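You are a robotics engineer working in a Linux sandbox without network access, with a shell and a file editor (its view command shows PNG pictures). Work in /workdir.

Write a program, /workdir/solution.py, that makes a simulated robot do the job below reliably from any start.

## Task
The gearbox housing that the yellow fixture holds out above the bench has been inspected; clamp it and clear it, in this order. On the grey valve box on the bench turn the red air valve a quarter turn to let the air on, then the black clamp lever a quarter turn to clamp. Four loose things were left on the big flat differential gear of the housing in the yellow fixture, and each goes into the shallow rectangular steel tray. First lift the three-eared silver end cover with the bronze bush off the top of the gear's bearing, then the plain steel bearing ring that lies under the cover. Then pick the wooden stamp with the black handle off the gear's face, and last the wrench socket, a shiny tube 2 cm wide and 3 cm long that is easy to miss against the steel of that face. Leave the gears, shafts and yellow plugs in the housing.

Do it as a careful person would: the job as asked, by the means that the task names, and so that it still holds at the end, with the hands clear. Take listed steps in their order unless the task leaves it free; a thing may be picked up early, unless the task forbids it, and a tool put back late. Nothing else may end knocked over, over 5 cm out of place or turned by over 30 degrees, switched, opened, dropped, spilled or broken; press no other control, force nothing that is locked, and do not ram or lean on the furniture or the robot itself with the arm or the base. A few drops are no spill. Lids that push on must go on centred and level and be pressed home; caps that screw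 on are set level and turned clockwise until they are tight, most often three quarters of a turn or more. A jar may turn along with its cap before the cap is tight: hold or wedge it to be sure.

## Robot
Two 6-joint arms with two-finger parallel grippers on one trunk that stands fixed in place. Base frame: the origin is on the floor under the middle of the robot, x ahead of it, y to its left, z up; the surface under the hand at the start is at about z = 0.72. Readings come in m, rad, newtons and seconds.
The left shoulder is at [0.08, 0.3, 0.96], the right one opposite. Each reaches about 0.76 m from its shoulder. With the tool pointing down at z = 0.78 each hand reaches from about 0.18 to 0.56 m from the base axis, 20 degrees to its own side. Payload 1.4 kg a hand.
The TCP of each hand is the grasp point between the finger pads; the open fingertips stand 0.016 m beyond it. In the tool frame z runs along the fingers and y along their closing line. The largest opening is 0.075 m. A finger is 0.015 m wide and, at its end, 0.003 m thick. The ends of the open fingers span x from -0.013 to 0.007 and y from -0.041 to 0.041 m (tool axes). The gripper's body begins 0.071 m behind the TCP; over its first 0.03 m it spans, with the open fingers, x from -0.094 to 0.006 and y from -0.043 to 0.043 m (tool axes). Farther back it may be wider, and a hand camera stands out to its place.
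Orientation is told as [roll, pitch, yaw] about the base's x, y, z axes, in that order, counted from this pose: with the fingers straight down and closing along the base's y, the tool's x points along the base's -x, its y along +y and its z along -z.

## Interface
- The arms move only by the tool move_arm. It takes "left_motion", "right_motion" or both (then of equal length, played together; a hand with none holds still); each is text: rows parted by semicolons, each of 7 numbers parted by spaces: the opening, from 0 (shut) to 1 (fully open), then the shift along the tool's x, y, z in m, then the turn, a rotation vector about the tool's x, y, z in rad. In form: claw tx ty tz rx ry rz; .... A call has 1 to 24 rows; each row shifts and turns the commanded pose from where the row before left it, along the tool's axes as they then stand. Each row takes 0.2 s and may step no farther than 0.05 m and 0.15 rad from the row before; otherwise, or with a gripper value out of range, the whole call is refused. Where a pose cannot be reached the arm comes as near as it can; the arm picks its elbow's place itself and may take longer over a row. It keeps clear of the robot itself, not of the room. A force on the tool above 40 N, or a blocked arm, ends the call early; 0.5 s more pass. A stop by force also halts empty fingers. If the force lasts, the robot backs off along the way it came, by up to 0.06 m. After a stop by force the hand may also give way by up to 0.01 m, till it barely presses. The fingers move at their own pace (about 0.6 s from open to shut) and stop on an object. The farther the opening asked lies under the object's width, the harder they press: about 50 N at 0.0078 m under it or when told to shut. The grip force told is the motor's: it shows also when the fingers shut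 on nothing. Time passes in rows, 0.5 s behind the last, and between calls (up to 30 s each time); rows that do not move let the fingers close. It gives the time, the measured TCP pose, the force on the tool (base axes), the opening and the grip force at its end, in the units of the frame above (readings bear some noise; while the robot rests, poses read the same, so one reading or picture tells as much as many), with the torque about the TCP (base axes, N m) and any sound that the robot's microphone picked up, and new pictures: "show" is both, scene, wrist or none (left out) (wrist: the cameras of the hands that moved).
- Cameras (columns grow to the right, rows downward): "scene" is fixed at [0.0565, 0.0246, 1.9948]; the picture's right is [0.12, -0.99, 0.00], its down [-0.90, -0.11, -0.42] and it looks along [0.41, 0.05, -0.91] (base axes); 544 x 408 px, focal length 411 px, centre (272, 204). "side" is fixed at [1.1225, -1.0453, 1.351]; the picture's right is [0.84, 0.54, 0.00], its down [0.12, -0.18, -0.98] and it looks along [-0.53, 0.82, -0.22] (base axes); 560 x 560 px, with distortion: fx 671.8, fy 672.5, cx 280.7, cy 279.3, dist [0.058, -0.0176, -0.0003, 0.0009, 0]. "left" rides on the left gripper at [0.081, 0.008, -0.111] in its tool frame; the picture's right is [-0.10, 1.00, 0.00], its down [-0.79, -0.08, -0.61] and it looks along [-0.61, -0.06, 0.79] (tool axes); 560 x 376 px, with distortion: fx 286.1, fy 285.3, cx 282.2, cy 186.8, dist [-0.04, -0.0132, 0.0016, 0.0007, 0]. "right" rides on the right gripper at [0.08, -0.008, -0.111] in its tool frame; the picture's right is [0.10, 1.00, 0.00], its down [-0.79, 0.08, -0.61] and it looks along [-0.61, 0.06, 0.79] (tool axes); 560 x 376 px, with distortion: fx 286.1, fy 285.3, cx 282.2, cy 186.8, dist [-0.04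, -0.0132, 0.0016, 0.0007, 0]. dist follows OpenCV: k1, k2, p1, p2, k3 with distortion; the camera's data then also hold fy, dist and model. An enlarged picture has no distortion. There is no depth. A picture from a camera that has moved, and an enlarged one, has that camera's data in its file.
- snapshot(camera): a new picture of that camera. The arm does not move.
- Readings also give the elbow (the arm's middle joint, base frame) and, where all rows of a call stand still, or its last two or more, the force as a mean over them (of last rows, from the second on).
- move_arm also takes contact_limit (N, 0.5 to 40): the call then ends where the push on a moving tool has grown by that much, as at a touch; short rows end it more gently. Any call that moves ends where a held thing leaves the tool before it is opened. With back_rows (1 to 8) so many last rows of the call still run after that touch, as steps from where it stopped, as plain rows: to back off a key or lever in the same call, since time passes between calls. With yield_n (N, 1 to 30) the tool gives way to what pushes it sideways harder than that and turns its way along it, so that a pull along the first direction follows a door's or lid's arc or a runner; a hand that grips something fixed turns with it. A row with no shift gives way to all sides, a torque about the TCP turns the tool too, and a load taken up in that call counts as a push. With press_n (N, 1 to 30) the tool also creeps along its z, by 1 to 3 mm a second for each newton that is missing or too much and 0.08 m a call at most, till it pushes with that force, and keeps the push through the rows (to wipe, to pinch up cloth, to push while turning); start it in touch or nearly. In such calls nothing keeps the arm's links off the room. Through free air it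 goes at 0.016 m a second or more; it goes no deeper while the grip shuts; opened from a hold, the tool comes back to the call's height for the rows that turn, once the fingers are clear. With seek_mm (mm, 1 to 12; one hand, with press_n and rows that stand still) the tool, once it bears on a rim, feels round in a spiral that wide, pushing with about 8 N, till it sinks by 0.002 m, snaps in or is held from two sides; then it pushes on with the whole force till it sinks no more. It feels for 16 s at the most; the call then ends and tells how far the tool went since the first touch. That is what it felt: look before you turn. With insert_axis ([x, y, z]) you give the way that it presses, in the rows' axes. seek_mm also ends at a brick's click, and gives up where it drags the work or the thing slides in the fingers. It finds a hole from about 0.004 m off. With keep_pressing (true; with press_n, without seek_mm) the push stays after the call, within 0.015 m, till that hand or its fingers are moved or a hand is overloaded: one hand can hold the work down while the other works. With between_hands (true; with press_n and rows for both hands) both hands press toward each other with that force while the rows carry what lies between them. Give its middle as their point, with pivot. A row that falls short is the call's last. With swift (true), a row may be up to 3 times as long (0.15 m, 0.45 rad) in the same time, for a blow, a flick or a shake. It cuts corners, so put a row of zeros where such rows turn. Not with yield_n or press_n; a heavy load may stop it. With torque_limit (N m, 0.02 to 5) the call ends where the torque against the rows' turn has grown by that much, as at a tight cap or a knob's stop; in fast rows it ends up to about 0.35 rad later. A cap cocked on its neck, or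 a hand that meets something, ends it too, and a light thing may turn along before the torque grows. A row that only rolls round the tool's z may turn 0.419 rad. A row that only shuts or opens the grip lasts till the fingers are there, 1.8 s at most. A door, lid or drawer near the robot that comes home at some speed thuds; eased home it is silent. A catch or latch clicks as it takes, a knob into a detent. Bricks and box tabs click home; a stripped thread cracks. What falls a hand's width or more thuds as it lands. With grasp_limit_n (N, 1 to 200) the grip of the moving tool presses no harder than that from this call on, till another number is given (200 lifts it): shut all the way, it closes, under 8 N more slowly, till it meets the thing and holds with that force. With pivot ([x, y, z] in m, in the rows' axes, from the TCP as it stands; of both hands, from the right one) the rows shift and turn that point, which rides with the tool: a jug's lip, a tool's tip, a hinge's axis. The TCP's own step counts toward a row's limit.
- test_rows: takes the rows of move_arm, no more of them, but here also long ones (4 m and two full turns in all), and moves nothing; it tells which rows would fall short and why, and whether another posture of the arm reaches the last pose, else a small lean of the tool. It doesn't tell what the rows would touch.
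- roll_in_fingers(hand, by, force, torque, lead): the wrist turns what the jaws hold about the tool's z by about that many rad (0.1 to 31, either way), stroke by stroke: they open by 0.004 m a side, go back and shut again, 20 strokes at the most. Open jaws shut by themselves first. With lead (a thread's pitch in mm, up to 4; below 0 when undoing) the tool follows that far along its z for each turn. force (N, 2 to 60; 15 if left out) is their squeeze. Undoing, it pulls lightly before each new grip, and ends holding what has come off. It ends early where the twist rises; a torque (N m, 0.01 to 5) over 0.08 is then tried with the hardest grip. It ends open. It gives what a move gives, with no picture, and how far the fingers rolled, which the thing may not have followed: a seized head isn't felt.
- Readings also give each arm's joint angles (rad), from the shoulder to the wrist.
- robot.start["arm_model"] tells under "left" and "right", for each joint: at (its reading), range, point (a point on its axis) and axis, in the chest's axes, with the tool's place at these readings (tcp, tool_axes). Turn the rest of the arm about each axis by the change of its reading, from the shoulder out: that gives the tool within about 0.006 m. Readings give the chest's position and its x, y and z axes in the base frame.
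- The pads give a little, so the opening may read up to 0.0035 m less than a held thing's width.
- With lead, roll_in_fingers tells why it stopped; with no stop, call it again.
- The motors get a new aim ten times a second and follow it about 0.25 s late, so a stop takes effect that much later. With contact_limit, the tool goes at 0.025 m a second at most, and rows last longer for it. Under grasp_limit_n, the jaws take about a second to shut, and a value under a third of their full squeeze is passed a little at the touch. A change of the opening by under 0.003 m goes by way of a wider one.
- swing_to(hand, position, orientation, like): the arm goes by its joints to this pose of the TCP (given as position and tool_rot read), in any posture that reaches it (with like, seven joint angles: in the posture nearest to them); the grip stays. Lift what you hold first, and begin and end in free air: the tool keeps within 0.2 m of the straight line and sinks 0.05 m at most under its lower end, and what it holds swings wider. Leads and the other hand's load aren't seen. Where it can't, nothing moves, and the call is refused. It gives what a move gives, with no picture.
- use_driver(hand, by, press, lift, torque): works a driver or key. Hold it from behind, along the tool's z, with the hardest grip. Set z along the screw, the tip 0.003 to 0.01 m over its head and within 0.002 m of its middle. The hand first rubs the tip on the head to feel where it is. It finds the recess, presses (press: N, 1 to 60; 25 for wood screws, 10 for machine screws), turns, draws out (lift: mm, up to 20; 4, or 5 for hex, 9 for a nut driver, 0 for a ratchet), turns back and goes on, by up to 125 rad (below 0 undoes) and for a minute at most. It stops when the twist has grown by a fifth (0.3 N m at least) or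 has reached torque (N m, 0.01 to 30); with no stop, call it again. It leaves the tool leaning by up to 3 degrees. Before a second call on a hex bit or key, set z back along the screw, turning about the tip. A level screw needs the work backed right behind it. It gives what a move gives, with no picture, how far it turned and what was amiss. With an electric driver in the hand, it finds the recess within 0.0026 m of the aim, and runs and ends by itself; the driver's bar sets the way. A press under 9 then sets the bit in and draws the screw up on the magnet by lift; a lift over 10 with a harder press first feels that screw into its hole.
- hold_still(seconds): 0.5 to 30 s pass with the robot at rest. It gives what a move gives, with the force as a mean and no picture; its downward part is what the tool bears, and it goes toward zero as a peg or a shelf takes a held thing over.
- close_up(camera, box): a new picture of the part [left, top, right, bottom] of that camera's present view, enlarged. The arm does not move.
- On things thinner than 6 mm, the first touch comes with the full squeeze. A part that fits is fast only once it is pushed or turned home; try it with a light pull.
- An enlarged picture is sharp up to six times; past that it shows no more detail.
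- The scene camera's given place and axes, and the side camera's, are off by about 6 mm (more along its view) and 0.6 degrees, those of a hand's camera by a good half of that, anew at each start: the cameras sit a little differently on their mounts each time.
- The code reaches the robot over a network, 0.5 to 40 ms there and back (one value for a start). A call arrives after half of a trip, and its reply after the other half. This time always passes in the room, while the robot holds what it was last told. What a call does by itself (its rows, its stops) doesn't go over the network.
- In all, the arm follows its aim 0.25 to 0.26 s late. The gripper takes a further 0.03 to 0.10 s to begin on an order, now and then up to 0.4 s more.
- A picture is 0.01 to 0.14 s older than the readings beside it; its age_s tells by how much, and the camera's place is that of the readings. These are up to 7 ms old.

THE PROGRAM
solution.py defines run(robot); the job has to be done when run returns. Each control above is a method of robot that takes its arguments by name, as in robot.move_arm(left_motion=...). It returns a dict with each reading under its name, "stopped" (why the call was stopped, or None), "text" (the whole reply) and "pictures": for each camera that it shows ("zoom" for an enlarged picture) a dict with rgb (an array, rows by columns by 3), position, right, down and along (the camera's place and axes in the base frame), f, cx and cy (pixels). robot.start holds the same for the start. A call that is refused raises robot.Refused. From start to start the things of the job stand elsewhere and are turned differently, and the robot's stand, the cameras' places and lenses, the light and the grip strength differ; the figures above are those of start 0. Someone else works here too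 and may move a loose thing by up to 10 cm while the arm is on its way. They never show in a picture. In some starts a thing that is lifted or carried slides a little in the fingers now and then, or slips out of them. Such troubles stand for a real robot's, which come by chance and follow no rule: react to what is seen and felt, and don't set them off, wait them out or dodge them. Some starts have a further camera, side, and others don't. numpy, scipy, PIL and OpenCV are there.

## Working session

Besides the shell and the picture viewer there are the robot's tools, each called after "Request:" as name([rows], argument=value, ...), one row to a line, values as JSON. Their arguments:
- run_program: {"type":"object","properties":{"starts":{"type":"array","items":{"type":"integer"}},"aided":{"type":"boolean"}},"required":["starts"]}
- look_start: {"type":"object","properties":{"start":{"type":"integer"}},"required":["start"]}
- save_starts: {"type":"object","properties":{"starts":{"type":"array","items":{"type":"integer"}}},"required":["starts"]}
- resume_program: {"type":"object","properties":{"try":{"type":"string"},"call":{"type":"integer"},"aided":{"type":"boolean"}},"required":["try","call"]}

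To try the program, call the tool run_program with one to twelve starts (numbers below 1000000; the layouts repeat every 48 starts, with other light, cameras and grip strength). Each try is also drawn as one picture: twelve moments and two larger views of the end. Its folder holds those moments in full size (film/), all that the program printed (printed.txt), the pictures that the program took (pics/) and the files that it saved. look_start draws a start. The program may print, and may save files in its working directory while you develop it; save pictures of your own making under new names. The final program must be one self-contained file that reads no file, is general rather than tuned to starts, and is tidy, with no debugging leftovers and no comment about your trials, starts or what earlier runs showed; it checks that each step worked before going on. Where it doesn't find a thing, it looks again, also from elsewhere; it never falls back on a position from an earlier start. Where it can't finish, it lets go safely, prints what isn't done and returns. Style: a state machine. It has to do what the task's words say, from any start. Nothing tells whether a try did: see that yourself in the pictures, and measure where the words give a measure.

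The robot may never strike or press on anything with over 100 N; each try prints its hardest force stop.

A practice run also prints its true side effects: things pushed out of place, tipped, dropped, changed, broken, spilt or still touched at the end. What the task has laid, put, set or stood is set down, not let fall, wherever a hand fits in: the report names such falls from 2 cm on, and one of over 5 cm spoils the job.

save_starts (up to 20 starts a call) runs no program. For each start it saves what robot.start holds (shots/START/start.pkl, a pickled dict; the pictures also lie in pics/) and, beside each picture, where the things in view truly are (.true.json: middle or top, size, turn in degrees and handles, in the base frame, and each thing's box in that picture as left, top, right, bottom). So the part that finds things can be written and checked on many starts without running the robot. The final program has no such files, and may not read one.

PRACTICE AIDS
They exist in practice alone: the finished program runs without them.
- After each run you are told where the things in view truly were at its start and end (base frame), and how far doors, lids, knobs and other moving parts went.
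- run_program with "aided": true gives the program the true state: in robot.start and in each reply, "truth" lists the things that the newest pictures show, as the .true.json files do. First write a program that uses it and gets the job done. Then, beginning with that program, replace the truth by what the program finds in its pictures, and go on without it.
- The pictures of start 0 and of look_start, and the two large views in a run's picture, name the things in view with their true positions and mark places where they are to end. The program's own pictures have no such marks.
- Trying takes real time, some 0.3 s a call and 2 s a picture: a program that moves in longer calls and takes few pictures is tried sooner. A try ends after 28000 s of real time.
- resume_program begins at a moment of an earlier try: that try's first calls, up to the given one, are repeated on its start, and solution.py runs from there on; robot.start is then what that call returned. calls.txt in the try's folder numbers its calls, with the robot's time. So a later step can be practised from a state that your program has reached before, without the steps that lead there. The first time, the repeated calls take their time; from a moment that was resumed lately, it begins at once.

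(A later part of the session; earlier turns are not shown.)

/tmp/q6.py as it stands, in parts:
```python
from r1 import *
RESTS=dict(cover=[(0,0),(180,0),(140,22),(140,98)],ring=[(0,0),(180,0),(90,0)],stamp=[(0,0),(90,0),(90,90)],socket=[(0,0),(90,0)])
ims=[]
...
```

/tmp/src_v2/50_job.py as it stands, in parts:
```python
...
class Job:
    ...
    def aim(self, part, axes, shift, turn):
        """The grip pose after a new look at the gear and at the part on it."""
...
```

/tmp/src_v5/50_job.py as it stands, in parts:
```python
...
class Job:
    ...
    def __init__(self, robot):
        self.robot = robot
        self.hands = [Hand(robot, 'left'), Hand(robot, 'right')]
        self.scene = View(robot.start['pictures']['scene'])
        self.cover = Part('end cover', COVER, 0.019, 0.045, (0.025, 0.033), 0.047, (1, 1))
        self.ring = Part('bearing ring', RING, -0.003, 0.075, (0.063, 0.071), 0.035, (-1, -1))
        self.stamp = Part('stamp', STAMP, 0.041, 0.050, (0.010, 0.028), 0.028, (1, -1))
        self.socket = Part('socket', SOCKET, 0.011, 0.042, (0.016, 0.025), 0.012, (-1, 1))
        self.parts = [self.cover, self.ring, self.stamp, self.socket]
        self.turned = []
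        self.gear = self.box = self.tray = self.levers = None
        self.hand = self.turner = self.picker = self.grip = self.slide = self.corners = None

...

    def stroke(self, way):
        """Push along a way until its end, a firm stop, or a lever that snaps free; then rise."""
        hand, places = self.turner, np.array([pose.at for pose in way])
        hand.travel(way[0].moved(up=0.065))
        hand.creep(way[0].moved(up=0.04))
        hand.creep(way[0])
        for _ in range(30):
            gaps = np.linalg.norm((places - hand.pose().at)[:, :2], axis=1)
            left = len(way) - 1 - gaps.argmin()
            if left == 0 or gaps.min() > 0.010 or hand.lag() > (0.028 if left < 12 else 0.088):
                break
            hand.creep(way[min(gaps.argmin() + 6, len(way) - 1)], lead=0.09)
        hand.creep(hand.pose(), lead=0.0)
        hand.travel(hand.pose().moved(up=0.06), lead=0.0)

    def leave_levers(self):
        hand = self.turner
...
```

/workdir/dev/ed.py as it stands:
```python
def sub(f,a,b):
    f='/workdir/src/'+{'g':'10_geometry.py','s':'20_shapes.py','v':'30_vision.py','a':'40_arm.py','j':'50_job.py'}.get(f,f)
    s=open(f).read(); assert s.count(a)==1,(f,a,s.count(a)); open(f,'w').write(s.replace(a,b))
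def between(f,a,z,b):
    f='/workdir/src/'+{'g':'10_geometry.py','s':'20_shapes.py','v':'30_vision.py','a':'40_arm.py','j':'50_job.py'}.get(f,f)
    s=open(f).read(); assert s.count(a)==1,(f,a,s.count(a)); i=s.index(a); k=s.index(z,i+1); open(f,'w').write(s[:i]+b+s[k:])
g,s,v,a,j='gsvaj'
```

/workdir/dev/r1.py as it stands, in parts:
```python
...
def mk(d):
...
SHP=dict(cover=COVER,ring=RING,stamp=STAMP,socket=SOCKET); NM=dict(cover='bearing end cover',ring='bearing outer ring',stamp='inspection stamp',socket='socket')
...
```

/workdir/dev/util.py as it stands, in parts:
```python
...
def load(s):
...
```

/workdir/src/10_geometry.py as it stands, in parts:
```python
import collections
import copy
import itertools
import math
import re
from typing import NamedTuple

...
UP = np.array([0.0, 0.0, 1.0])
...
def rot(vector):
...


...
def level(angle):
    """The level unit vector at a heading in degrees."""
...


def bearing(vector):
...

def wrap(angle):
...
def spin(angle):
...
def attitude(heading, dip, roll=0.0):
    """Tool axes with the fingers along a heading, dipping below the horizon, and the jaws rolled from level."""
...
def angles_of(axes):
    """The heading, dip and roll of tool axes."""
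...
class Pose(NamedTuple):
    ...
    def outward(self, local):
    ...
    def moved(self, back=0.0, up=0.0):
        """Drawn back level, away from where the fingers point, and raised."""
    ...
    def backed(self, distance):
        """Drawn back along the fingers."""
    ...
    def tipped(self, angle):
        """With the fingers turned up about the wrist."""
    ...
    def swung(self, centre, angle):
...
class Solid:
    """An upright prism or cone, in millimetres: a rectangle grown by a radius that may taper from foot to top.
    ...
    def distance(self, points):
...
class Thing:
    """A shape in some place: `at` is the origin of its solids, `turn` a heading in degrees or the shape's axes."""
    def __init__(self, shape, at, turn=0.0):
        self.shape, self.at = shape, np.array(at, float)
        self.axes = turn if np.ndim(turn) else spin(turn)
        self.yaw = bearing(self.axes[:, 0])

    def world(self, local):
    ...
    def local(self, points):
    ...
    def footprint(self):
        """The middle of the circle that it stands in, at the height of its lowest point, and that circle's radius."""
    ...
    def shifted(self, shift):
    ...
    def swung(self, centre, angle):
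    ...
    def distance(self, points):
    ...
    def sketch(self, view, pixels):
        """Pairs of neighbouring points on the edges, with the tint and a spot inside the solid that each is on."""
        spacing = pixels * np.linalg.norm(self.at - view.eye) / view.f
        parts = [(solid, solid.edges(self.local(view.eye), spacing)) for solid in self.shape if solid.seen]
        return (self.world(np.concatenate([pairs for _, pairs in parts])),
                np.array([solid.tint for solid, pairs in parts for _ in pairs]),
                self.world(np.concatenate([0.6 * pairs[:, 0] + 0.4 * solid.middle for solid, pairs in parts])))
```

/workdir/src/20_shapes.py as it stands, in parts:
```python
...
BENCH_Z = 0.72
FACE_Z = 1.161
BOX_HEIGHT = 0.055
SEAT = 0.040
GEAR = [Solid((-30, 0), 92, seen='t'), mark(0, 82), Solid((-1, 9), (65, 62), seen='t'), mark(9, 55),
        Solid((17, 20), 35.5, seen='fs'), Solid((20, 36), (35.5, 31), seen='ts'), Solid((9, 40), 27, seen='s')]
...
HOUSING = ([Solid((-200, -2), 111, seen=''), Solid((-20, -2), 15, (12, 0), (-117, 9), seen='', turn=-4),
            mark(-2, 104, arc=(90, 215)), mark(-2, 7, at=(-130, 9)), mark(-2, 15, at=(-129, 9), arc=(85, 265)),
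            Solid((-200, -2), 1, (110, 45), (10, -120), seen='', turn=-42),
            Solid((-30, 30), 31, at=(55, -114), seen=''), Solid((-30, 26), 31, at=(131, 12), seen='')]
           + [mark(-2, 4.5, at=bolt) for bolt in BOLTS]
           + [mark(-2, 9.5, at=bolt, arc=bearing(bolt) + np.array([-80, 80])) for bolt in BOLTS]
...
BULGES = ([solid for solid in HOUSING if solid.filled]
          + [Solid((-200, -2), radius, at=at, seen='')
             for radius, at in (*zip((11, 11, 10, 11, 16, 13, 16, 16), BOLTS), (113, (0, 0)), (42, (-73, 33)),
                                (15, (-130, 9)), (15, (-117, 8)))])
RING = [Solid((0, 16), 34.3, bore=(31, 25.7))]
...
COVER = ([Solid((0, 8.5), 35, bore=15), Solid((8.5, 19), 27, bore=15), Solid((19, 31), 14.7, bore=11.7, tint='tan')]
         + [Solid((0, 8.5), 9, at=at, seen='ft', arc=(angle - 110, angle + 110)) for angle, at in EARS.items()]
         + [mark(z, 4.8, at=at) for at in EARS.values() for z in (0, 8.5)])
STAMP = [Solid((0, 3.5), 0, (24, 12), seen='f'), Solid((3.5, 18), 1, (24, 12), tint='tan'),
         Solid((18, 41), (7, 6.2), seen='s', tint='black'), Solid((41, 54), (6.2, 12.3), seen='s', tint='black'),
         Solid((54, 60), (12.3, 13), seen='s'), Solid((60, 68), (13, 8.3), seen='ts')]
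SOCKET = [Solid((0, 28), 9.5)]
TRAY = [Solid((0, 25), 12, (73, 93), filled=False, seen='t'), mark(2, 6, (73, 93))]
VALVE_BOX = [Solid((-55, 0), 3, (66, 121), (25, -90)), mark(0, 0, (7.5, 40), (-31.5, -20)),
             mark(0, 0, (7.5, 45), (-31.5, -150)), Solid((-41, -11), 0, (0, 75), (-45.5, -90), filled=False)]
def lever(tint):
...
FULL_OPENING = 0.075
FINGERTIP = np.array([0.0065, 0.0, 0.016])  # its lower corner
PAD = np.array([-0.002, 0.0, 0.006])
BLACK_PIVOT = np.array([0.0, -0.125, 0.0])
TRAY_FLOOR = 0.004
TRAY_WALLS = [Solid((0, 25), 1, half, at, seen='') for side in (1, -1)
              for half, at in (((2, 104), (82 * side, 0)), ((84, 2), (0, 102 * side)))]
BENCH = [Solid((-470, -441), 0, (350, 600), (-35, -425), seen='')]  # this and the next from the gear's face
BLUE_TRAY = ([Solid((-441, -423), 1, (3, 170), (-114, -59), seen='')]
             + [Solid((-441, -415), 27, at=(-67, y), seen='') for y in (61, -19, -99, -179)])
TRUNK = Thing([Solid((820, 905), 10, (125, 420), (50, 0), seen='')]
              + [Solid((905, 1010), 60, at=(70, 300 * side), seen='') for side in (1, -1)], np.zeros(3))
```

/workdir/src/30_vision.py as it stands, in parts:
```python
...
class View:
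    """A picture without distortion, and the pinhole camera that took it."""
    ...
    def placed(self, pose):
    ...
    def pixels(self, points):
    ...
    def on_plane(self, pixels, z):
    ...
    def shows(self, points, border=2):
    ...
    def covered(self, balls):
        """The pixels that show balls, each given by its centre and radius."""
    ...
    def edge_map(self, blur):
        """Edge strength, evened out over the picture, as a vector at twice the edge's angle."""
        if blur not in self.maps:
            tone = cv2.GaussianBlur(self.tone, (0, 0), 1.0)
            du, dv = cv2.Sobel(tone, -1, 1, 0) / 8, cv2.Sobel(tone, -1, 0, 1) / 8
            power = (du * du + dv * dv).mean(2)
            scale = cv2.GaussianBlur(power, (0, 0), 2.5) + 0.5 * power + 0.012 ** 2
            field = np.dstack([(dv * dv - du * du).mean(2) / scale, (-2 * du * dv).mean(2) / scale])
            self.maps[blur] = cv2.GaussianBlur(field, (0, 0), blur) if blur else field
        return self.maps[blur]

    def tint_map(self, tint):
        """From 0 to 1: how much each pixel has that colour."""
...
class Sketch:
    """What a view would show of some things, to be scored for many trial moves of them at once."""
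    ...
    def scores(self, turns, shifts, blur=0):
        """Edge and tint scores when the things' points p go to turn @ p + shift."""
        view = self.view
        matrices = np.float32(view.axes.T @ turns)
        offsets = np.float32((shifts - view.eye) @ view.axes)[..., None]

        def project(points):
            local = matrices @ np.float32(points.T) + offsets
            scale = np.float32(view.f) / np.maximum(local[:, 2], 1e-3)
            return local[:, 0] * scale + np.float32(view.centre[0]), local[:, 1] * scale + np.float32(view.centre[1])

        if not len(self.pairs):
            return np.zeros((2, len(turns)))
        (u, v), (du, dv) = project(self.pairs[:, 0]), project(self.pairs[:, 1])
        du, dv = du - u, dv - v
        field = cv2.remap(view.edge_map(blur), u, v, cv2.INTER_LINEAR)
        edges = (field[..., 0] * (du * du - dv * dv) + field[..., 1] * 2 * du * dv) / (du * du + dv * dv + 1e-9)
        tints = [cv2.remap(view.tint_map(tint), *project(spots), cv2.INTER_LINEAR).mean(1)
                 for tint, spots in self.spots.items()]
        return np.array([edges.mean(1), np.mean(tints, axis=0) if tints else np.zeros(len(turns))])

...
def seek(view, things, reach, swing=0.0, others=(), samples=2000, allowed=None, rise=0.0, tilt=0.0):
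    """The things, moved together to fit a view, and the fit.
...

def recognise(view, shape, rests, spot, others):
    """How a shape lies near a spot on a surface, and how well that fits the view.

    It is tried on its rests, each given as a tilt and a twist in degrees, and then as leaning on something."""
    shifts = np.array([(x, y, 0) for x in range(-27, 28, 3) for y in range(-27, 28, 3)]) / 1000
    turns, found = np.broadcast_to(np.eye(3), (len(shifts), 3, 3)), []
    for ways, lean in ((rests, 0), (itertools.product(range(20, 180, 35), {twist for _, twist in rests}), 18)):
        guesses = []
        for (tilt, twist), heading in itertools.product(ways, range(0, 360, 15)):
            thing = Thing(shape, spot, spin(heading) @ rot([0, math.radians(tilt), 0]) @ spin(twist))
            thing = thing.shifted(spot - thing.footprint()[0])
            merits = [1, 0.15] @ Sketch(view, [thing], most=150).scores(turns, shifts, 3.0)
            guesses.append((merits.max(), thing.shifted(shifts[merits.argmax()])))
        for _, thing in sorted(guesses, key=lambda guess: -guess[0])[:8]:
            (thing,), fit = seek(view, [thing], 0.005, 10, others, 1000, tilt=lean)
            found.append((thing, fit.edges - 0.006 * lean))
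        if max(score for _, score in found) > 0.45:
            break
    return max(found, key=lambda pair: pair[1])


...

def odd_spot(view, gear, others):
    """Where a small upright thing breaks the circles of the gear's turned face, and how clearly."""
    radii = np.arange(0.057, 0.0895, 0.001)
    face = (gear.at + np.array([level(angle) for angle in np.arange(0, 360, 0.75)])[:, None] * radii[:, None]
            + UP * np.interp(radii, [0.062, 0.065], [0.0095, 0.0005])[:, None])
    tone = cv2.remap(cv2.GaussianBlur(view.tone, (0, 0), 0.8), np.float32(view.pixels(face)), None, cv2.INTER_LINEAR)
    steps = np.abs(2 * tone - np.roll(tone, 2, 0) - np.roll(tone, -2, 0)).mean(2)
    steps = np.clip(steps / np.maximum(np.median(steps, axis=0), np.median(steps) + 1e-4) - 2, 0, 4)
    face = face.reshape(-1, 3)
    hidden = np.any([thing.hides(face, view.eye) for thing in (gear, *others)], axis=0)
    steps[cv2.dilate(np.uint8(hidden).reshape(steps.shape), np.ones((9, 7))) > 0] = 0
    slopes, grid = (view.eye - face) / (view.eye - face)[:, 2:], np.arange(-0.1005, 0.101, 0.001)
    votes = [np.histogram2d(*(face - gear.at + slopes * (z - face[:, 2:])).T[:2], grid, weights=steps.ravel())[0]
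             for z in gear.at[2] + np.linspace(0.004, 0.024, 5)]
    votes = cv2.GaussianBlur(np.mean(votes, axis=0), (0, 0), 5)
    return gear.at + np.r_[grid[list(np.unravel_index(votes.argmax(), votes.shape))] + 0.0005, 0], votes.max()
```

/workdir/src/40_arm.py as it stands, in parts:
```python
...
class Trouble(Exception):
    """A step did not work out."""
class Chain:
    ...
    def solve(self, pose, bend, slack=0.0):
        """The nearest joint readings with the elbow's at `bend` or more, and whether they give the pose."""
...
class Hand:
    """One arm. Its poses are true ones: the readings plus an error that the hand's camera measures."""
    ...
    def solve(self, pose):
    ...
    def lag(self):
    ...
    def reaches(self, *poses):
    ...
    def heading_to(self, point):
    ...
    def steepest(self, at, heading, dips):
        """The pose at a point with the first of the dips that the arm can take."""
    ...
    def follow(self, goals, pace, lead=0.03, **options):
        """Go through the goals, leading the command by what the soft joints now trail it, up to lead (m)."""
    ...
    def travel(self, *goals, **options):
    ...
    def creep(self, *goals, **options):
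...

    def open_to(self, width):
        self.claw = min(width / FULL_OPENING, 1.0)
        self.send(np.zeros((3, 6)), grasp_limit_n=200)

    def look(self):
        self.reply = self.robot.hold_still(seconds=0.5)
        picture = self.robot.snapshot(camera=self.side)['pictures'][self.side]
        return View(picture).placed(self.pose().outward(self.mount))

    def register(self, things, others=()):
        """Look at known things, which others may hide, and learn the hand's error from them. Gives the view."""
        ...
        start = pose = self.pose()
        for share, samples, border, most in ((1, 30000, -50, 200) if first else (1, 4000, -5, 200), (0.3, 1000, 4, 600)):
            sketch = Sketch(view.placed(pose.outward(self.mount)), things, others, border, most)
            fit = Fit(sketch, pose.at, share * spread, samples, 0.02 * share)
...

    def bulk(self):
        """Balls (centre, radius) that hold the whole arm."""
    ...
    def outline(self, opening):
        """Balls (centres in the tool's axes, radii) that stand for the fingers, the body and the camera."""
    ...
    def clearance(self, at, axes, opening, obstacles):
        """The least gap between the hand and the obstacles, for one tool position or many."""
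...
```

View /tmp/v/a.png

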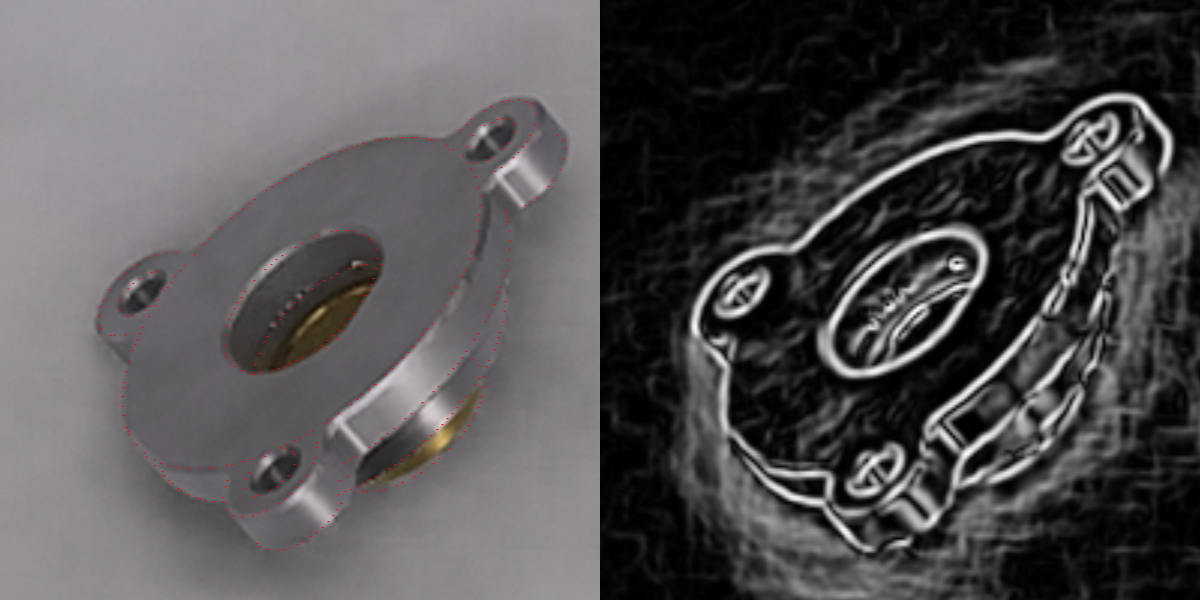

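```bash
cd /workdir/dev; export PYTHONPATH=.:$PYTHONPATH; cat > /tmp/p6.py <<'E'
from ed import *
sub(g,'''        """Pairs of neighbouring points on the edges, with the tint and a spot inside the solid that each is on."""
''','''        """Pairs of neighbouring points on the edges, with the tint and a spot inside the solid that each is on.

        Tints count only while the thing stands upright."""
''')
sub(g,"np.array([solid.tint for solid, pairs in parts for _ in pairs]),","np.array([solid.tint if self.upright else None for solid, pairs in parts for _ in pairs]),")
sub(g,"        self.yaw = bearing(self.axes[:, 0])\n","        self.yaw, self.upright = bearing(self.axes[:, 0]), self.axes[2, 2] > 0.99\n")
sub(v,'''    for ways, lean in ((rests, 0), (itertools.product(range(20, 180, 35), {twist for _, twist in rests}), 18)):''','''    for ways, lean in ((rests, 2), (itertools.product(range(20, 180, 35), {twist for _, twist in rests}), 18)):''')
sub(v,"found.append((thing, fit.edges - 0.006 * lean))","found.append((thing, fit.edges - 0.005 * lean))")
E
python /tmp/p6.py; sed -i 's/(140,22),(140,98)/(138,22),(138,98)/; s/socket=\[(0,0),(90,0)\]/socket=[(0,0),(85,0)]/; s/stamp=\[(0,0),(90,0),(90,90)\]/stamp=[(0,0),(98,0),(92,90)]/' /tmp/q6.py
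(python /tmp/q6.py cover,ring a & python /tmp/q6.py stamp,socket b; wait) 2>&1 | grep -v -i warn | sort -k2,2 -s
cat > /tmp/q7.py <<'E'
from r1 import *
RESTS=dict(cover=[(0,0),(180,0),(138,22),(138,98)],ring=[(0,0),(180,0),(90,0)],stamp=[(0,0),(98,0),(92,90)],socket=[(0,0),(85,0)])
for part in sys.argv[1].split(','):
    for f in sorted(glob.glob('/workdir/runs/039_*/drop_%s.pkl'%part))[:3]:
        d=pickle.load(open(f,'rb')); v=mk(d['gearzoom']); gear=Thing(GEAR+HOUSING,*d['gear'])
        spot=gear.world(dict(cover=[0,0,0.04],ring=[0,0,0.04],stamp=[-.069,-.041,0],socket=[-.062,.041,0])[part])
        th,e=recognise(v,SHP[part],RESTS[part],spot,[])
        print('ghost',f.split('/')[3],part,'e %.2f'%e,'tilt %.0f'%np.degrees(np.arccos(np.clip(th.axes[2,2],-1,1))),gear.local(th.at)*1000,flush=True)
E
(python /tmp/q7.py cover,socket & python /tmp/q7.py stamp,ring; wait) 2>&1 | grep -v -i warn | sort -k3,3 -s
```

```text
039_start18 cover e 0.66 tilt 141 (140) [-11.  -9.] [0.369, 0.192, 0.745] 10s
039_start30 cover e 0.77 tilt 0 (0) [-4.  6.] [0.285, 0.288, 0.73] 13s
039_start33 cover e 0.75 tilt 1 (0) [15.  0.] [0.395, 0.292, 0.73] 16s
039_start5 cover e 0.55 tilt 138 (138) [ 8. -7.] [0.416, 0.266, 0.745] 8s
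039_start9 cover e 0.78 tilt 0 (0) [ 7. -3.] [0.413, 0.303, 0.73] 7s
039_start18 ring e 0.56 tilt 2 (180) [-8. -8.] [0.401, 0.272, 0.728] 2s
039_start30 ring e 0.74 tilt 0 (0) [-5.  6.] [0.359, 0.305, 0.728] 2s
039_start33 ring e 0.49 tilt 5 (29) [19.  2.] [0.435, 0.27, 0.743] 2s
039_start18 socket e 0.46 tilt 83 (80) [ -7. -10.] [0.31, 0.335, 0.73] 8s
039_start30 socket e 0.43 tilt 81 (80) [-7.  4.] [0.368, 0.3, 0.73] 9s
039_start33 socket e 0.53 tilt 4 (90) [29.  5.] [0.592, 0.272, 0.734] 4s
039_start12 stamp e 0.72 tilt 95 (96) [ 6. 20.] [0.354, 0.218, 0.736] 4s
039_start30 stamp e 0.71 tilt 90 (91) [-9.  5.] [0.454, 0.324, 0.733] 4s
039_start33 stamp e 0.57 tilt 95 (100) [13. -1.] [0.497, 0.247, 0.737] 8s
ghost 039_start12 cover e 0.29 tilt 0 [ 3.6646 -0.5538 40.    ]
ghost 039_start18 cover e 0.29 tilt 123 [16.5412 15.1912 82.6275]
ghost 039_start30 cover e 0.27 tilt 3 [ 4.219   2.2783 40.    ]
ghost 039_start12 ring e 0.36 tilt 67 [ 22.6645 -25.3117  68.0969]
ghost 039_start18 ring e 0.29 tilt 178 [-0.0738  0.5388 56.    ]
ghost 039_start30 ring e 0.34 tilt 69 [14.1616  2.4578 68.0969]
ghost 039_start12 socket e 0.44 tilt 156 [-47.7189  17.0139  29.5606]
ghost 039_start18 socket e 0.46 tilt 83 [-50.3627  18.6865   9.4638]
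ghost 039_start30 socket e 0.47 tilt 88 [-16.6877  22.084    9.4638]
ghost 039_start12 stamp e 0.29 tilt 5 [-67.7149 -69.7412   0.    ]
ghost 039_start18 stamp e 0.26 tilt 28 [-42.7294 -13.5422   4.1042]
ghost 039_start30 stamp e 0.29 tilt 63 [-51.0894 -68.8749   9.8298]
```

```bash
cd /workdir; rm src/50_job.py; cat > src/50_cell.py <<'E'


# ---------------------------------------------------------------- where things are

class Pinch(NamedTuple):
    """A place to hold a fallen part by, in millimetres about its axis. The jaws close across that axis or along it."""
    radius: float
    z: float
    width: float
    axial: bool = False


@dataclass(eq=False)
class Part:
    """A loose thing to be cleared. Lengths are in metres."""
    name: str
    shape: list
    tips: float          # height of the fingertips above its foot, to take it off the gear
    opening: float       # of the jaws as they come in for that
    widths: tuple        # least and most between the jaws when they hold it so
    corner: tuple        # of the tray that it goes to
    rests: list          # the ways that it can lie after a fall
    pinches: list
    place: str = 'gear'  # or 'astray', 'tray', 'lost'
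    thing: Thing = None  # as it was last seen
    missed: list = field(default_factory=list)    # headings from which the hand did not get it
    searches: list = field(default_factory=list)  # whether each found it


class Cell:
    """What the cameras have shown of the work place."""

    def __init__(self, robot, hands):
        self.robot, self.hands = robot, hands
        self.cover = Part('end cover', COVER, 0.019, 0.045, (0.025, 0.033), (1, 1),
                          [(0, 0), (180, 0), (138, 22), (138, 98)],
                          [Pinch(0, 25, 29), Pinch(25, 4, 20), Pinch(24, 9.5, 19, True), Pinch(0, 14, 54)])
        self.ring = Part('bearing ring', RING, -0.003, 0.075, (0.063, 0.071), (-1, -1), [(0, 0), (180, 0), (90, 0)],
                         [Pinch(30, 8, 9), Pinch(0, 8, 68.6), Pinch(30, 8, 16, True)])
        self.stamp = Part('stamp', STAMP, 0.041, 0.050, (0.010, 0.028), (1, -1), [(0, 0), (98, 0), (92, 90)],
                          [Pinch(0, 31, 14), Pinch(0, 57, 26)])
        self.socket = Part('socket', SOCKET, 0.011, 0.042, (0.016, 0.031), (-1, 1), [(0, 0), (83, 0)],
                           [Pinch(0, 14, 19), Pinch(0, 14, 28, True)])
        self.parts = [self.cover, self.ring, self.stamp, self.socket]
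        self.gear = self.box = self.tray = self.levers = None
        self.scene = View(robot.start['pictures']['scene'])
        self.backdrop = np.full(self.scene.rgb.shape, np.nan)

    def next_part(self):
        return next((part for part in self.parts if part.place in ('gear', 'astray')), None)

    def things_on(self, place, *but):
        return [part.thing for part in self.parts if part.thing and part.place == place and part not in but]

    def fixed(self, shape):
        return Thing(shape, self.gear.at, self.gear.yaw)

    def in_tray(self, thing):
        return (np.abs(self.tray.local(thing.footprint()[0])) < (*TRAY[0].half, 0.03)).all()

    # ---- pictures

    def snapshot(self, camera):
        return View(self.robot.snapshot(camera=camera)['pictures'][camera])

    def overview(self):
        self.scene = self.snapshot('scene')
        return self.scene

    def views(self):
        """The overview, and then what each other camera shows."""
        yield self.scene
        yield from (self.snapshot(camera) for camera in self.robot.start['pictures'] if camera != 'scene')

    def close_up(self, point, radius):
        scene = self.scene
        half = radius * scene.f / np.linalg.norm(point - scene.eye) * scene.size / scene.size[1]
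        corner = np.clip(scene.pixels(point) - half, 0, scene.size - 2 * half)
        box = [int(value) for value in (*corner, *(corner + 2 * half))]
        return View(self.robot.close_up(camera='scene', box=box)['pictures']['zoom'])

    def behind_arms(self):
        return self.scene.covered(ball for hand in self.hands for ball in hand.bulk())

    def keep_backdrop(self):
        """Note how the work place looks wherever the arms have hidden it so far."""
        fresh = np.isnan(self.backdrop[..., 0]) & ~self.behind_arms()
        self.backdrop[fresh] = self.scene.rgb[fresh]

    def changes(self):
        """The middles of the patches where the overview differs from the backdrop for no known reason."""
        now = self.scene.rgb
        before = np.where(np.isnan(self.backdrop), cv2.medianBlur(now, 61), self.backdrop)
        change = np.abs(cv2.GaussianBlur(np.log((now + 15.0) / (before + 15.0)), (0, 0), 0.8)).max(2)
        known = [thing.footprint() for thing in self.things_on('tray') + self.levers]
        change[self.behind_arms() | self.scene.covered((at + UP * 0.01, radius + 0.01) for at, radius in known)] = 0
        return patches(cv2.GaussianBlur(np.minimum(change, 0.15), (0, 0), 2.5) > 0.045)

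    # ---- finding things: each tells whether it did

    def find_box(self, view):
        found = []
        for pixel in patches(view.tint_map('red') > 0.5):
            box = Thing(VALVE_BOX, view.on_plane(pixel, BENCH_Z + BOX_HEIGHT + 0.025) - UP * 0.025)
            things = [box, Thing(lever('red'), box.at, -90), Thing(lever('black'), box.world(BLACK_PIVOT))]
            found.append(seek(view, things, 0.035, 100, samples=5000))
        if not found:
            return False
        things, _ = max(found, key=lambda pair: pair[1].edges)
        view = self.close_up(things[0].world([0.02, -0.09, 0]), 0.16)
        (self.box, *self.levers), fit = seek(view, things, 0.02, 8, samples=10000)
        return fit.edges > 0.25

    def find_gear(self, view):
        at = np.array([0.6, 0.0, FACE_Z])
        things = [Thing(GEAR, at), Thing(RING, at + UP * SEAT), Thing(COVER[:3], at + UP * (SEAT + 0.016))]
        things, _ = seek(view, things, (0.3, 0.6), samples=40000)
        view = self.close_up(things[0].at, 0.17)
        (gear, self.ring.thing, cover), fit = seek(view, things, 0.02, samples=4000)
        (self.cover.thing,), _ = seek(view, [Thing(COVER, cover.at)], 0.002, 60)
        (housing,), _ = seek(view, [Thing(HOUSING, gear.at, self.box.yaw)], 0.002, 10, [gear], 1000)
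        self.gear = Thing(GEAR + HOUSING, gear.at, housing.yaw)
        return fit.edges > 0.25

    def find_tray(self, view):
        """Anywhere on the bench at first, and later near where it was; what lies in it has gone along."""
        old = self.tray or Thing(TRAY, [0.42, 0, BENCH_Z])
        reach, samples = (0.12, 20000) if self.tray else ((0.3, 0.6), 100000)
        (tray,), _ = seek(view, [old], reach, 90, samples=samples)
        (tray,), fit = seek(self.close_up(tray.at, 0.16), [tray], 0.015, 5, samples=4000)
        if fit.edges < 0.25:
            return False
        self.tray = Thing(TRAY, tray.at, old.yaw + wrap(2 * (tray.yaw - old.yaw)) / 2)
        for part in self.parts:
            if part.place == 'tray':
                part.thing = part.thing.swung(old.at, self.tray.yaw - old.yaw).shifted(tray.at - old.at)
        return True

    def find_on_gear(self, part, view):
        """Standing on the gear: where it was last, or else anywhere on the face."""
        others = self.things_on('gear', part, self.socket)
        if part is self.socket:
            at, clearness = odd_spot(view, self.gear, others)
            part.thing = Thing(SOCKET, at) if clearness > 1.2 else None
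            return part.thing is not None

        def on_face(points):
            return np.abs(np.linalg.norm(points - self.gear.at, axis=1) - 0.078) < 0.016

        guess = part.thing
        for _ in range(2):
            if guess:
                (thing,), fit = seek(view, [guess], 0.008, 15 * (part is not self.ring), [self.gear, *others])
                if fit.edges > 0.38:
                    part.thing = thing
                    return True
            if part is self.stamp:
                (guess,), _ = seek(view, [Thing(STAMP, self.gear.at)], 0.094, 90, samples=200000, allowed=on_face)
        return False

    def find_astray(self, part):
        """Any way up, at one of the changes on the bench or the gear."""
        spots, bench = [], self.fixed(BENCH)
        for pixel in self.changes():
            high, low = (self.scene.on_plane(pixel, z + 0.01) - UP * 0.01 for z in (FACE_Z, BENCH_Z))
            if np.linalg.norm(high - self.gear.at) < 0.11:
                spots += [high] * (part is not self.socket)
            elif bench.distance(low) < 0.005:
                spots.append(low)
        for spot in sorted(spots[:5], key=lambda spot: spot[2]):
            thing, score = recognise(self.close_up(spot, 0.1), part.shape, part.rests, spot)
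            if score > (0.42 if spot[2] > HIGH_UP else 0.34):
                part.thing, part.place = thing, 'tray' if self.in_tray(thing) else 'astray'
                return True
        return False
E
cat > src/60_ways.py <<'E'


# ---------------------------------------------------------------- ways for the hand that clears the gear

SLOPE = 0.4  # of the way down to a part on the gear
COLUMN = (0.95, 1.1, 1.27)  # heights of the stops in the free column of air between the robot and the housing


class Grip(NamedTuple):
    part: Part
    pose: Pose
    opening: float
    widths: tuple
    merit: float


def tips_at(point, heading, dip, beyond):
    """The pose with the fingertips at the height of a point, and so far beyond it."""
    axes = attitude(heading, dip)
    return Pose(point + level(heading) * beyond - axes @ FINGERTIP, axes)


def way_to(pose):
    """Places of the TCP as it comes down to a grip on the gear."""
    return np.array([pose.moved(back, back * SLOPE).at for back in (0, 0.012, 0.024, 0.04, 0.06)])


def hovering(pose, back):
    """Drawn back from a grip, at a height where the fingers pass over everything on the gear."""
    return pose.moved(back, FACE_Z + 0.1 - pose.point(FINGERTIP)[2])


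def entry(pose):
    """Where the way to a pinch begins."""
    return pose.backed(0.08).moved(up=0.05)


def shunned(part, heading):
    return sum(0.005 * math.exp(-((heading - missed) / 12) ** 2) for missed in part.missed)


class Ways:
    """Chooses poses that the arm reaches and that keep the hand clear of things."""

    def __init__(self, cell, hand):
        self.cell, self.hand = cell, hand
        self.corners = np.sign(level(hand.heading_to(cell.tray.at)) @ cell.tray.axes)[:2]

    def before_gear(self, z):
        heading = self.hand.heading_to(self.cell.gear.at)
        at = self.cell.gear.at - level(heading) * np.interp(z, [1.15, 1.27], [0.26, 0.23])
        dip = np.interp(z, [0.93, 1.27], [60, 30])
        return self.hand.steepest(np.r_[at[:2], z], heading, dip + np.array([0, -4, 6, -8, 12, -12, -16]))

    def upward(self):
        return [self.before_gear(z) for z in COLUMN if z > min(self.hand.pose().at[2] - 0.03, COLUMN[1])]

    def downward(self):
        return [self.before_gear(z) for z in COLUMN[::-1] if z < max(self.hand.pose().at[2] + 0.08, COLUMN[1])]

    def lookouts(self):
        """Raised poses in which the arm hides different parts of the bench."""
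        top, hand = self.before_gear(COLUMN[-1]), self.hand
        poses = [top.swung(hand.chain.shoulder, -hand.outward * swing) for swing in (30, 55)]
        return [top] + [pose for pose in poses if abs(angles_of(pose.axes)[0]) < 80 and hand.reaches(pose)]

    def over_gear(self, part):
        hand, at = self.hand, part.thing.at
        poses = [hovering(tips_at(at, hand.heading_to(at), dip, 0.0), 0.09) for dip in (20, 16, 12, 8, 4)]
        return next((pose for pose in poses if hand.reaches(pose.moved(back=-0.02))), poses[-1])

    def over_bench(self, thing):
        """A pose from which the hand's camera takes in as much as it can of a thing on the bench."""
        hand, foot, hull, poses = self.hand, thing.footprint()[0], thing.hull(), []
        for back, swing, dip in product((0.1, 0.06, 0.02, -0.04, -0.08), range(-60, 61, 20), range(46, 89, 6)):
            heading = hand.heading_to(foot) + swing
            pose = Pose(foot - level(heading) * back + UP * 0.16, attitude(heading, dip))
            poses.append((hand.share_in_view(pose, hull) - 0.003 * abs(swing) - 0.004 * abs(dip - 70), pose))
        for _, pose in sorted(poses, key=lambda pair: -pair[0]):
            if hand.clearance(*pose, FULL_OPENING, [TRUNK, self.cell.fixed(BULGES)]) > 0.025 and hand.reaches(pose):
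                return pose
        raise Trouble('the %s hand cannot get over that part of the bench' % hand.side)

    def plan_grip(self, part, ignored=None, headings=None):
        """The way to take a standing part off the gear that leaves the most room round the fingers and the camera."""
        hand, cell, point = self.hand, self.cell, part.thing.at + UP * part.tips
        straight, grips = hand.heading_to(point), [Grip(part, None, part.opening, part.widths, -1.0)]
        loose, housing = [cell.fixed(GEAR), *cell.things_on('gear', part, ignored)], [cell.fixed(BULGES)]
        for heading, beyond in product(headings or straight + np.arange(-54, 55, 3), (0.005, 0.008, 0.011)):
            for dip in range(0, 31, 2):
                pose = tips_at(point, heading, dip, beyond)
                angles, reached = hand.solve(pose)
                if not reached:
                    break
                room, gap = (hand.clearance(way_to(pose), pose.axes, part.opening, things).min()
                             for things in (loose, housing))
                if room > 0.0 and gap > -0.008:
                    merit = (min(room, 0.006) + min(2.5 * gap, gap, 0.006) + beyond + 2e-4 * min(dip, 20)
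                             - 0.17 * min(angles[2] - 0.7, 0) ** 2 - 5e-5 * abs(heading - straight))
                    grips.append(grips[0]._replace(pose=pose, merit=merit - shunned(part, heading)))
        return max(grips, key=lambda grip: grip.merit)

    def plan_slide(self, grip):
        """How far round the gear the stamp should go to make room for a better grip; None if that does not help."""
        stamp = self.cell.stamp
        if grip.merit > 0.014 or grip.part is stamp or not (stamp.place == 'gear' and stamp.thing):
            return None
        free = self.plan_grip(grip.part, stamp)
        if free.merit > grip.merit + 0.003:
            for angle in sorted(range(-60, 61, 4), key=abs):
                slid = stamp.thing.swung(self.cell.gear.at, angle)
                if self.hand.clearance(way_to(free.pose), free.pose.axes, free.opening, [slid]).min() > 0.012:
                    return angle
        return None

    def pinch_poses(self, thing, pinch, dips):
        """Poses with the pads at a pinch and the fingers clear of what the thing lies on, and what each costs."""
        hand, ground = self.hand, thing.footprint()[0][2]
        straight, (centres, radii) = hand.heading_to(thing.at), hand.outline(pinch.width / 1000 + 0.024)
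        for twist, dip in product(range(0, 360, 15), dips):
            point = thing.world((level(twist) * pinch.radius + UP * pinch.z) / 1000)
            across = thing.axes @ (UP if pinch.axial else level(twist))
            across *= math.copysign(1, across @ level(straight + 90))
            heading, roll = bearing(across) - 90, math.degrees(math.atan2(across[2], np.linalg.norm(across[:2])))
            axes = attitude(heading, dip, roll)
            lift = max(ground + 0.002 - (point[2] + (centres - PAD) @ axes[2] - radii).min(), 0)
            if abs(roll) < 50 and lift < 0.008:
                cost = 0.3 * lift + 1e-4 * abs(roll) + 4e-5 * (abs(wrap(heading - straight)) + pinch.radius)
                yield Pose(point - axes @ PAD + UP * lift, axes), cost + 3e-5 * abs(dip - np.mean(dips))

    def plan_pinch(self, part):
        """The way to take up a fallen part, as it lies, that leaves the most room round the hand."""
        hand, cell, grips = self.hand, self.cell, []
        if part.thing.at[2] > HIGH_UP:
            dips, margin, near = range(0, 41, 5), -0.006, [cell.fixed(GEAR), *cell.things_on('gear')]
        else:
            dips, margin = range(48, 91, 6), 0.01
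            near = [cell.fixed(BLUE_TRAY), Thing(TRAY_WALLS, cell.tray.at, cell.tray.yaw), cell.box, *cell.levers]
        for pinch in part.pinches:
            width = pinch.width / 1000
            opening = min(width + 0.024, FULL_OPENING)
            for pose, cost in self.pinch_poses(part.thing, pinch, dips):
                if hand.clearance(*pose, width + 0.003, [part.thing]) > 0 and hand.reaches(pose, entry(pose)):
                    way = np.array([pose.backed(back).at for back in (0, 0.015, 0.04, 0.08)] + [entry(pose).at])
                    room = min(hand.clearance(way, pose.axes, opening, [part.thing, *near]).min(),
                               hand.clearance(way, pose.axes, opening, [TRUNK, cell.fixed(BULGES)]).min() - margin)
                    if room > 0.001:
                        merit = min(room, 0.008) - cost - shunned(part, angles_of(pose.axes)[0])
                        grips.append(Grip(part, pose, opening, (max(width - 0.008, EMPTY), width + 0.008), merit))
        if not grips:
            raise Trouble('there is no room to take up the %s' % part.name)
        return max(grips, key=lambda grip: grip.merit)

    def plan_place(self, grip, tray):
        """A pose that sets a held part down towards its corner of a tray, and the part as it will then lie."""
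        hand, cell, part = self.hand, self.cell, grip.part
        (foot, radius), (held, steep, roll) = part.thing.footprint(), angles_of(grip.pose.axes)
        tips = grip.pose.point(FINGERTIP) - foot
        tips[2] = max(tips[2] - 0.001, 0.002)
        laid = cell.things_on('tray')
        bounds = [Thing(TRAY_WALLS, tray.at, tray.yaw)]
        bounds += [Thing([Solid((0, 12), 1000 * size)], at) for at, size in (thing.footprint() for thing in laid)]
        spots = np.array([(x, y, 4) for x in range(-60, 61, 6) for y in range(-80, 81, 8)]) / 1000
        bias, spots = 0.06 * spots[:, :2] @ (self.corners * part.corner), tray.world(spots)
        room = np.min([thing.distance(spots + UP * 0.005) for thing in bounds], axis=0) - radius
        merits = np.minimum(room, 0.01) + bias - (TRUNK.distance(spots + UP * 0.12) < 0.07)
        best, plans = np.argsort(-merits)[:30], []
        for swing, dip in product(range(-90, 91, 15), range(28, 89, 4)):
            heading = hand.heading_to(tray.at) + swing
            axes = attitude(heading, dip, roll)
            places = spots[best] + spin(heading - held) @ tips - axes @ FINGERTIP
            gaps = np.minimum(hand.clearance(places, axes, grip.opening, [*bounds, *laid, cell.box, *cell.levers]),
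                              hand.clearance(places, axes, grip.opening, [TRUNK]) - 0.008)
            most = min(places[0, 2] + (axes @ hand.mount.at)[2] - 0.018 - BENCH_Z, 0.008)
            scores = merits[best] + np.minimum(gaps, most) - 2e-4 * abs(dip - steep) - 5e-5 * abs(swing)
            plans += [(score, Pose(at, axes), heading, spot) for score, at, spot in zip(scores, places, spots[best])]
        for _, pose, heading, spot in sorted(plans, key=lambda plan: -plan[0])[:800]:
            if hand.reaches(pose, pose.moved(up=0.06)):
                return pose, part.thing.swung(foot, heading - held).shifted(spot - foot)
        raise Trouble('the tray is out of reach')
E
cat > src/70_job.py <<'E'


# ---------------------------------------------------------------- the job

class Lever(NamedTuple):
    name: str
    sense: int   # 1 if it is turned anticlockwise, -1 if clockwise
    stop: float  # where it points when turned, in degrees from the valve box's x axis


LEVERS = [Lever('red air valve', 1, 0), Lever('black clamp lever', -1, -90)]
MOST_TRIES = 8


class Job:
    """A state machine: each state does one step, checks it, and returns the next state."""

    def __init__(self, robot):
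        self.robot = robot
        self.hands = [Hand(robot, 'left'), Hand(robot, 'right')]
        self.cell = Cell(robot, self.hands)
        self.hand = self.ways = self.grip = self.slide = None
        self.turned = 0
        self.tries = 0  # of the present state, for the present lever or part

    def run(self):
        state, visits = self.survey, collections.Counter()
        while state:
            step = state.__name__, self.turned, self.cell.next_part()
            visits[step] = self.tries = visits[step] + 1
            try:
                state = state() if self.tries <= MOST_TRIES else self.give_up()
            except (Trouble, self.robot.Refused) as trouble:
                print('Setback: %s.' % trouble)
                state = self.recover
        left = [*LEVERS[self.turned:], *(part for part in self.cell.parts if part.place != 'tray')]
        print('Not done: the %s.' % ', the '.join(step.name for step in left) if left else 'All done.')

    # ---- states: finding the work

    def survey(self):
        cell = self.cell
        cell.keep_backdrop()
        for name, find in (('valve box', cell.find_box), ('gear', cell.find_gear), ('tray', cell.find_tray)):
            if not any(map(find, cell.views())):
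                raise Trouble('the %s is not in sight' % name)
        self.hand, picker = (min(self.hands, key=lambda hand: np.linalg.norm(hand.chain.shoulder - at))
                             for at in (cell.box.world(BLACK_PIVOT / 2), cell.gear.at))
        self.ways = Ways(cell, picker)
        return self.view_levers

    def look_again(self):
        """Swing the hands aside, outward and inward by turns, for new views."""
        for hand in self.hands:
            heading = hand.outward * (35 if self.tries % 2 else -25)
            hand.travel(Pose(hand.chain.shoulder + level(heading) * 0.23 - UP * 0.05, attitude(heading, 85)))
        self.cell.overview()
        return self.survey

    def resume(self):
        """Go on with what is left."""
        part = self.cell.next_part()
        if self.turned < len(LEVERS):
            return self.view_levers
        if part is None:
            return self.withdraw
        if self.hand.laden:
            return self.carry
        return self.view_gear if part.place == 'gear' else self.search

    # ---- states: the levers

    def view_levers(self):
        """See how far the lever that is next has been turned."""
        hand, cell, (name, _, stop) = self.hand, self.cell, LEVERS[self.turned]
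        hand.site, hand.claw = 'levers', 0.0
        middle = cell.box.world(BLACK_PIVOT / 2)
        heading = hand.heading_to(middle) + 8 * (self.tries // 3) * (-1) ** self.tries
        hand.travel(hand.steepest(middle - level(heading) * 0.08 + UP * 0.115, heading, range(62, 41, -4)), lead=0.0)
        view = hand.register([cell.box])
        home = Thing(cell.levers[self.turned].shape, cell.levers[self.turned].at, cell.box.yaw + stop)
        (handle,), fit = seek(view, [home], 0.0, 95)
        if fit.tint < 0.3:
            raise Trouble('the %s is not in sight' % name)
        cell.levers[self.turned] = handle
        if abs(wrap(handle.yaw - home.yaw)) < 1 + self.tries:
            self.turned += 1
        return self.turn_lever if self.turned < len(LEVERS) else self.leave_levers

    def turn_lever(self):
        """Push the next lever round to its stop with the shut fingers."""
        hand, handle, (_, sense, stop) = self.hand, self.cell.levers[self.turned], LEVERS[self.turned]
        home = Thing(handle.shape, handle.at, self.cell.box.yaw + stop)
        heading = hand.heading_to(handle.at)
        axes = hand.steepest(handle.at + level(heading) * 0.05 + UP * 0.05, heading, range(66, 45, -4)).axes
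        angles = handle.yaw + sense * np.arange(-60, sense * wrap(home.yaw - handle.yaw) + 10, 2)
        arc = np.array([handle.at + level(angle) * 0.046 + UP * 0.009 - axes[:, 2] * 0.013 for angle in angles])
        first = max(np.argmax(hand.clearance(arc, axes, 0.0, [handle]) < 0.010) - 1, 0)
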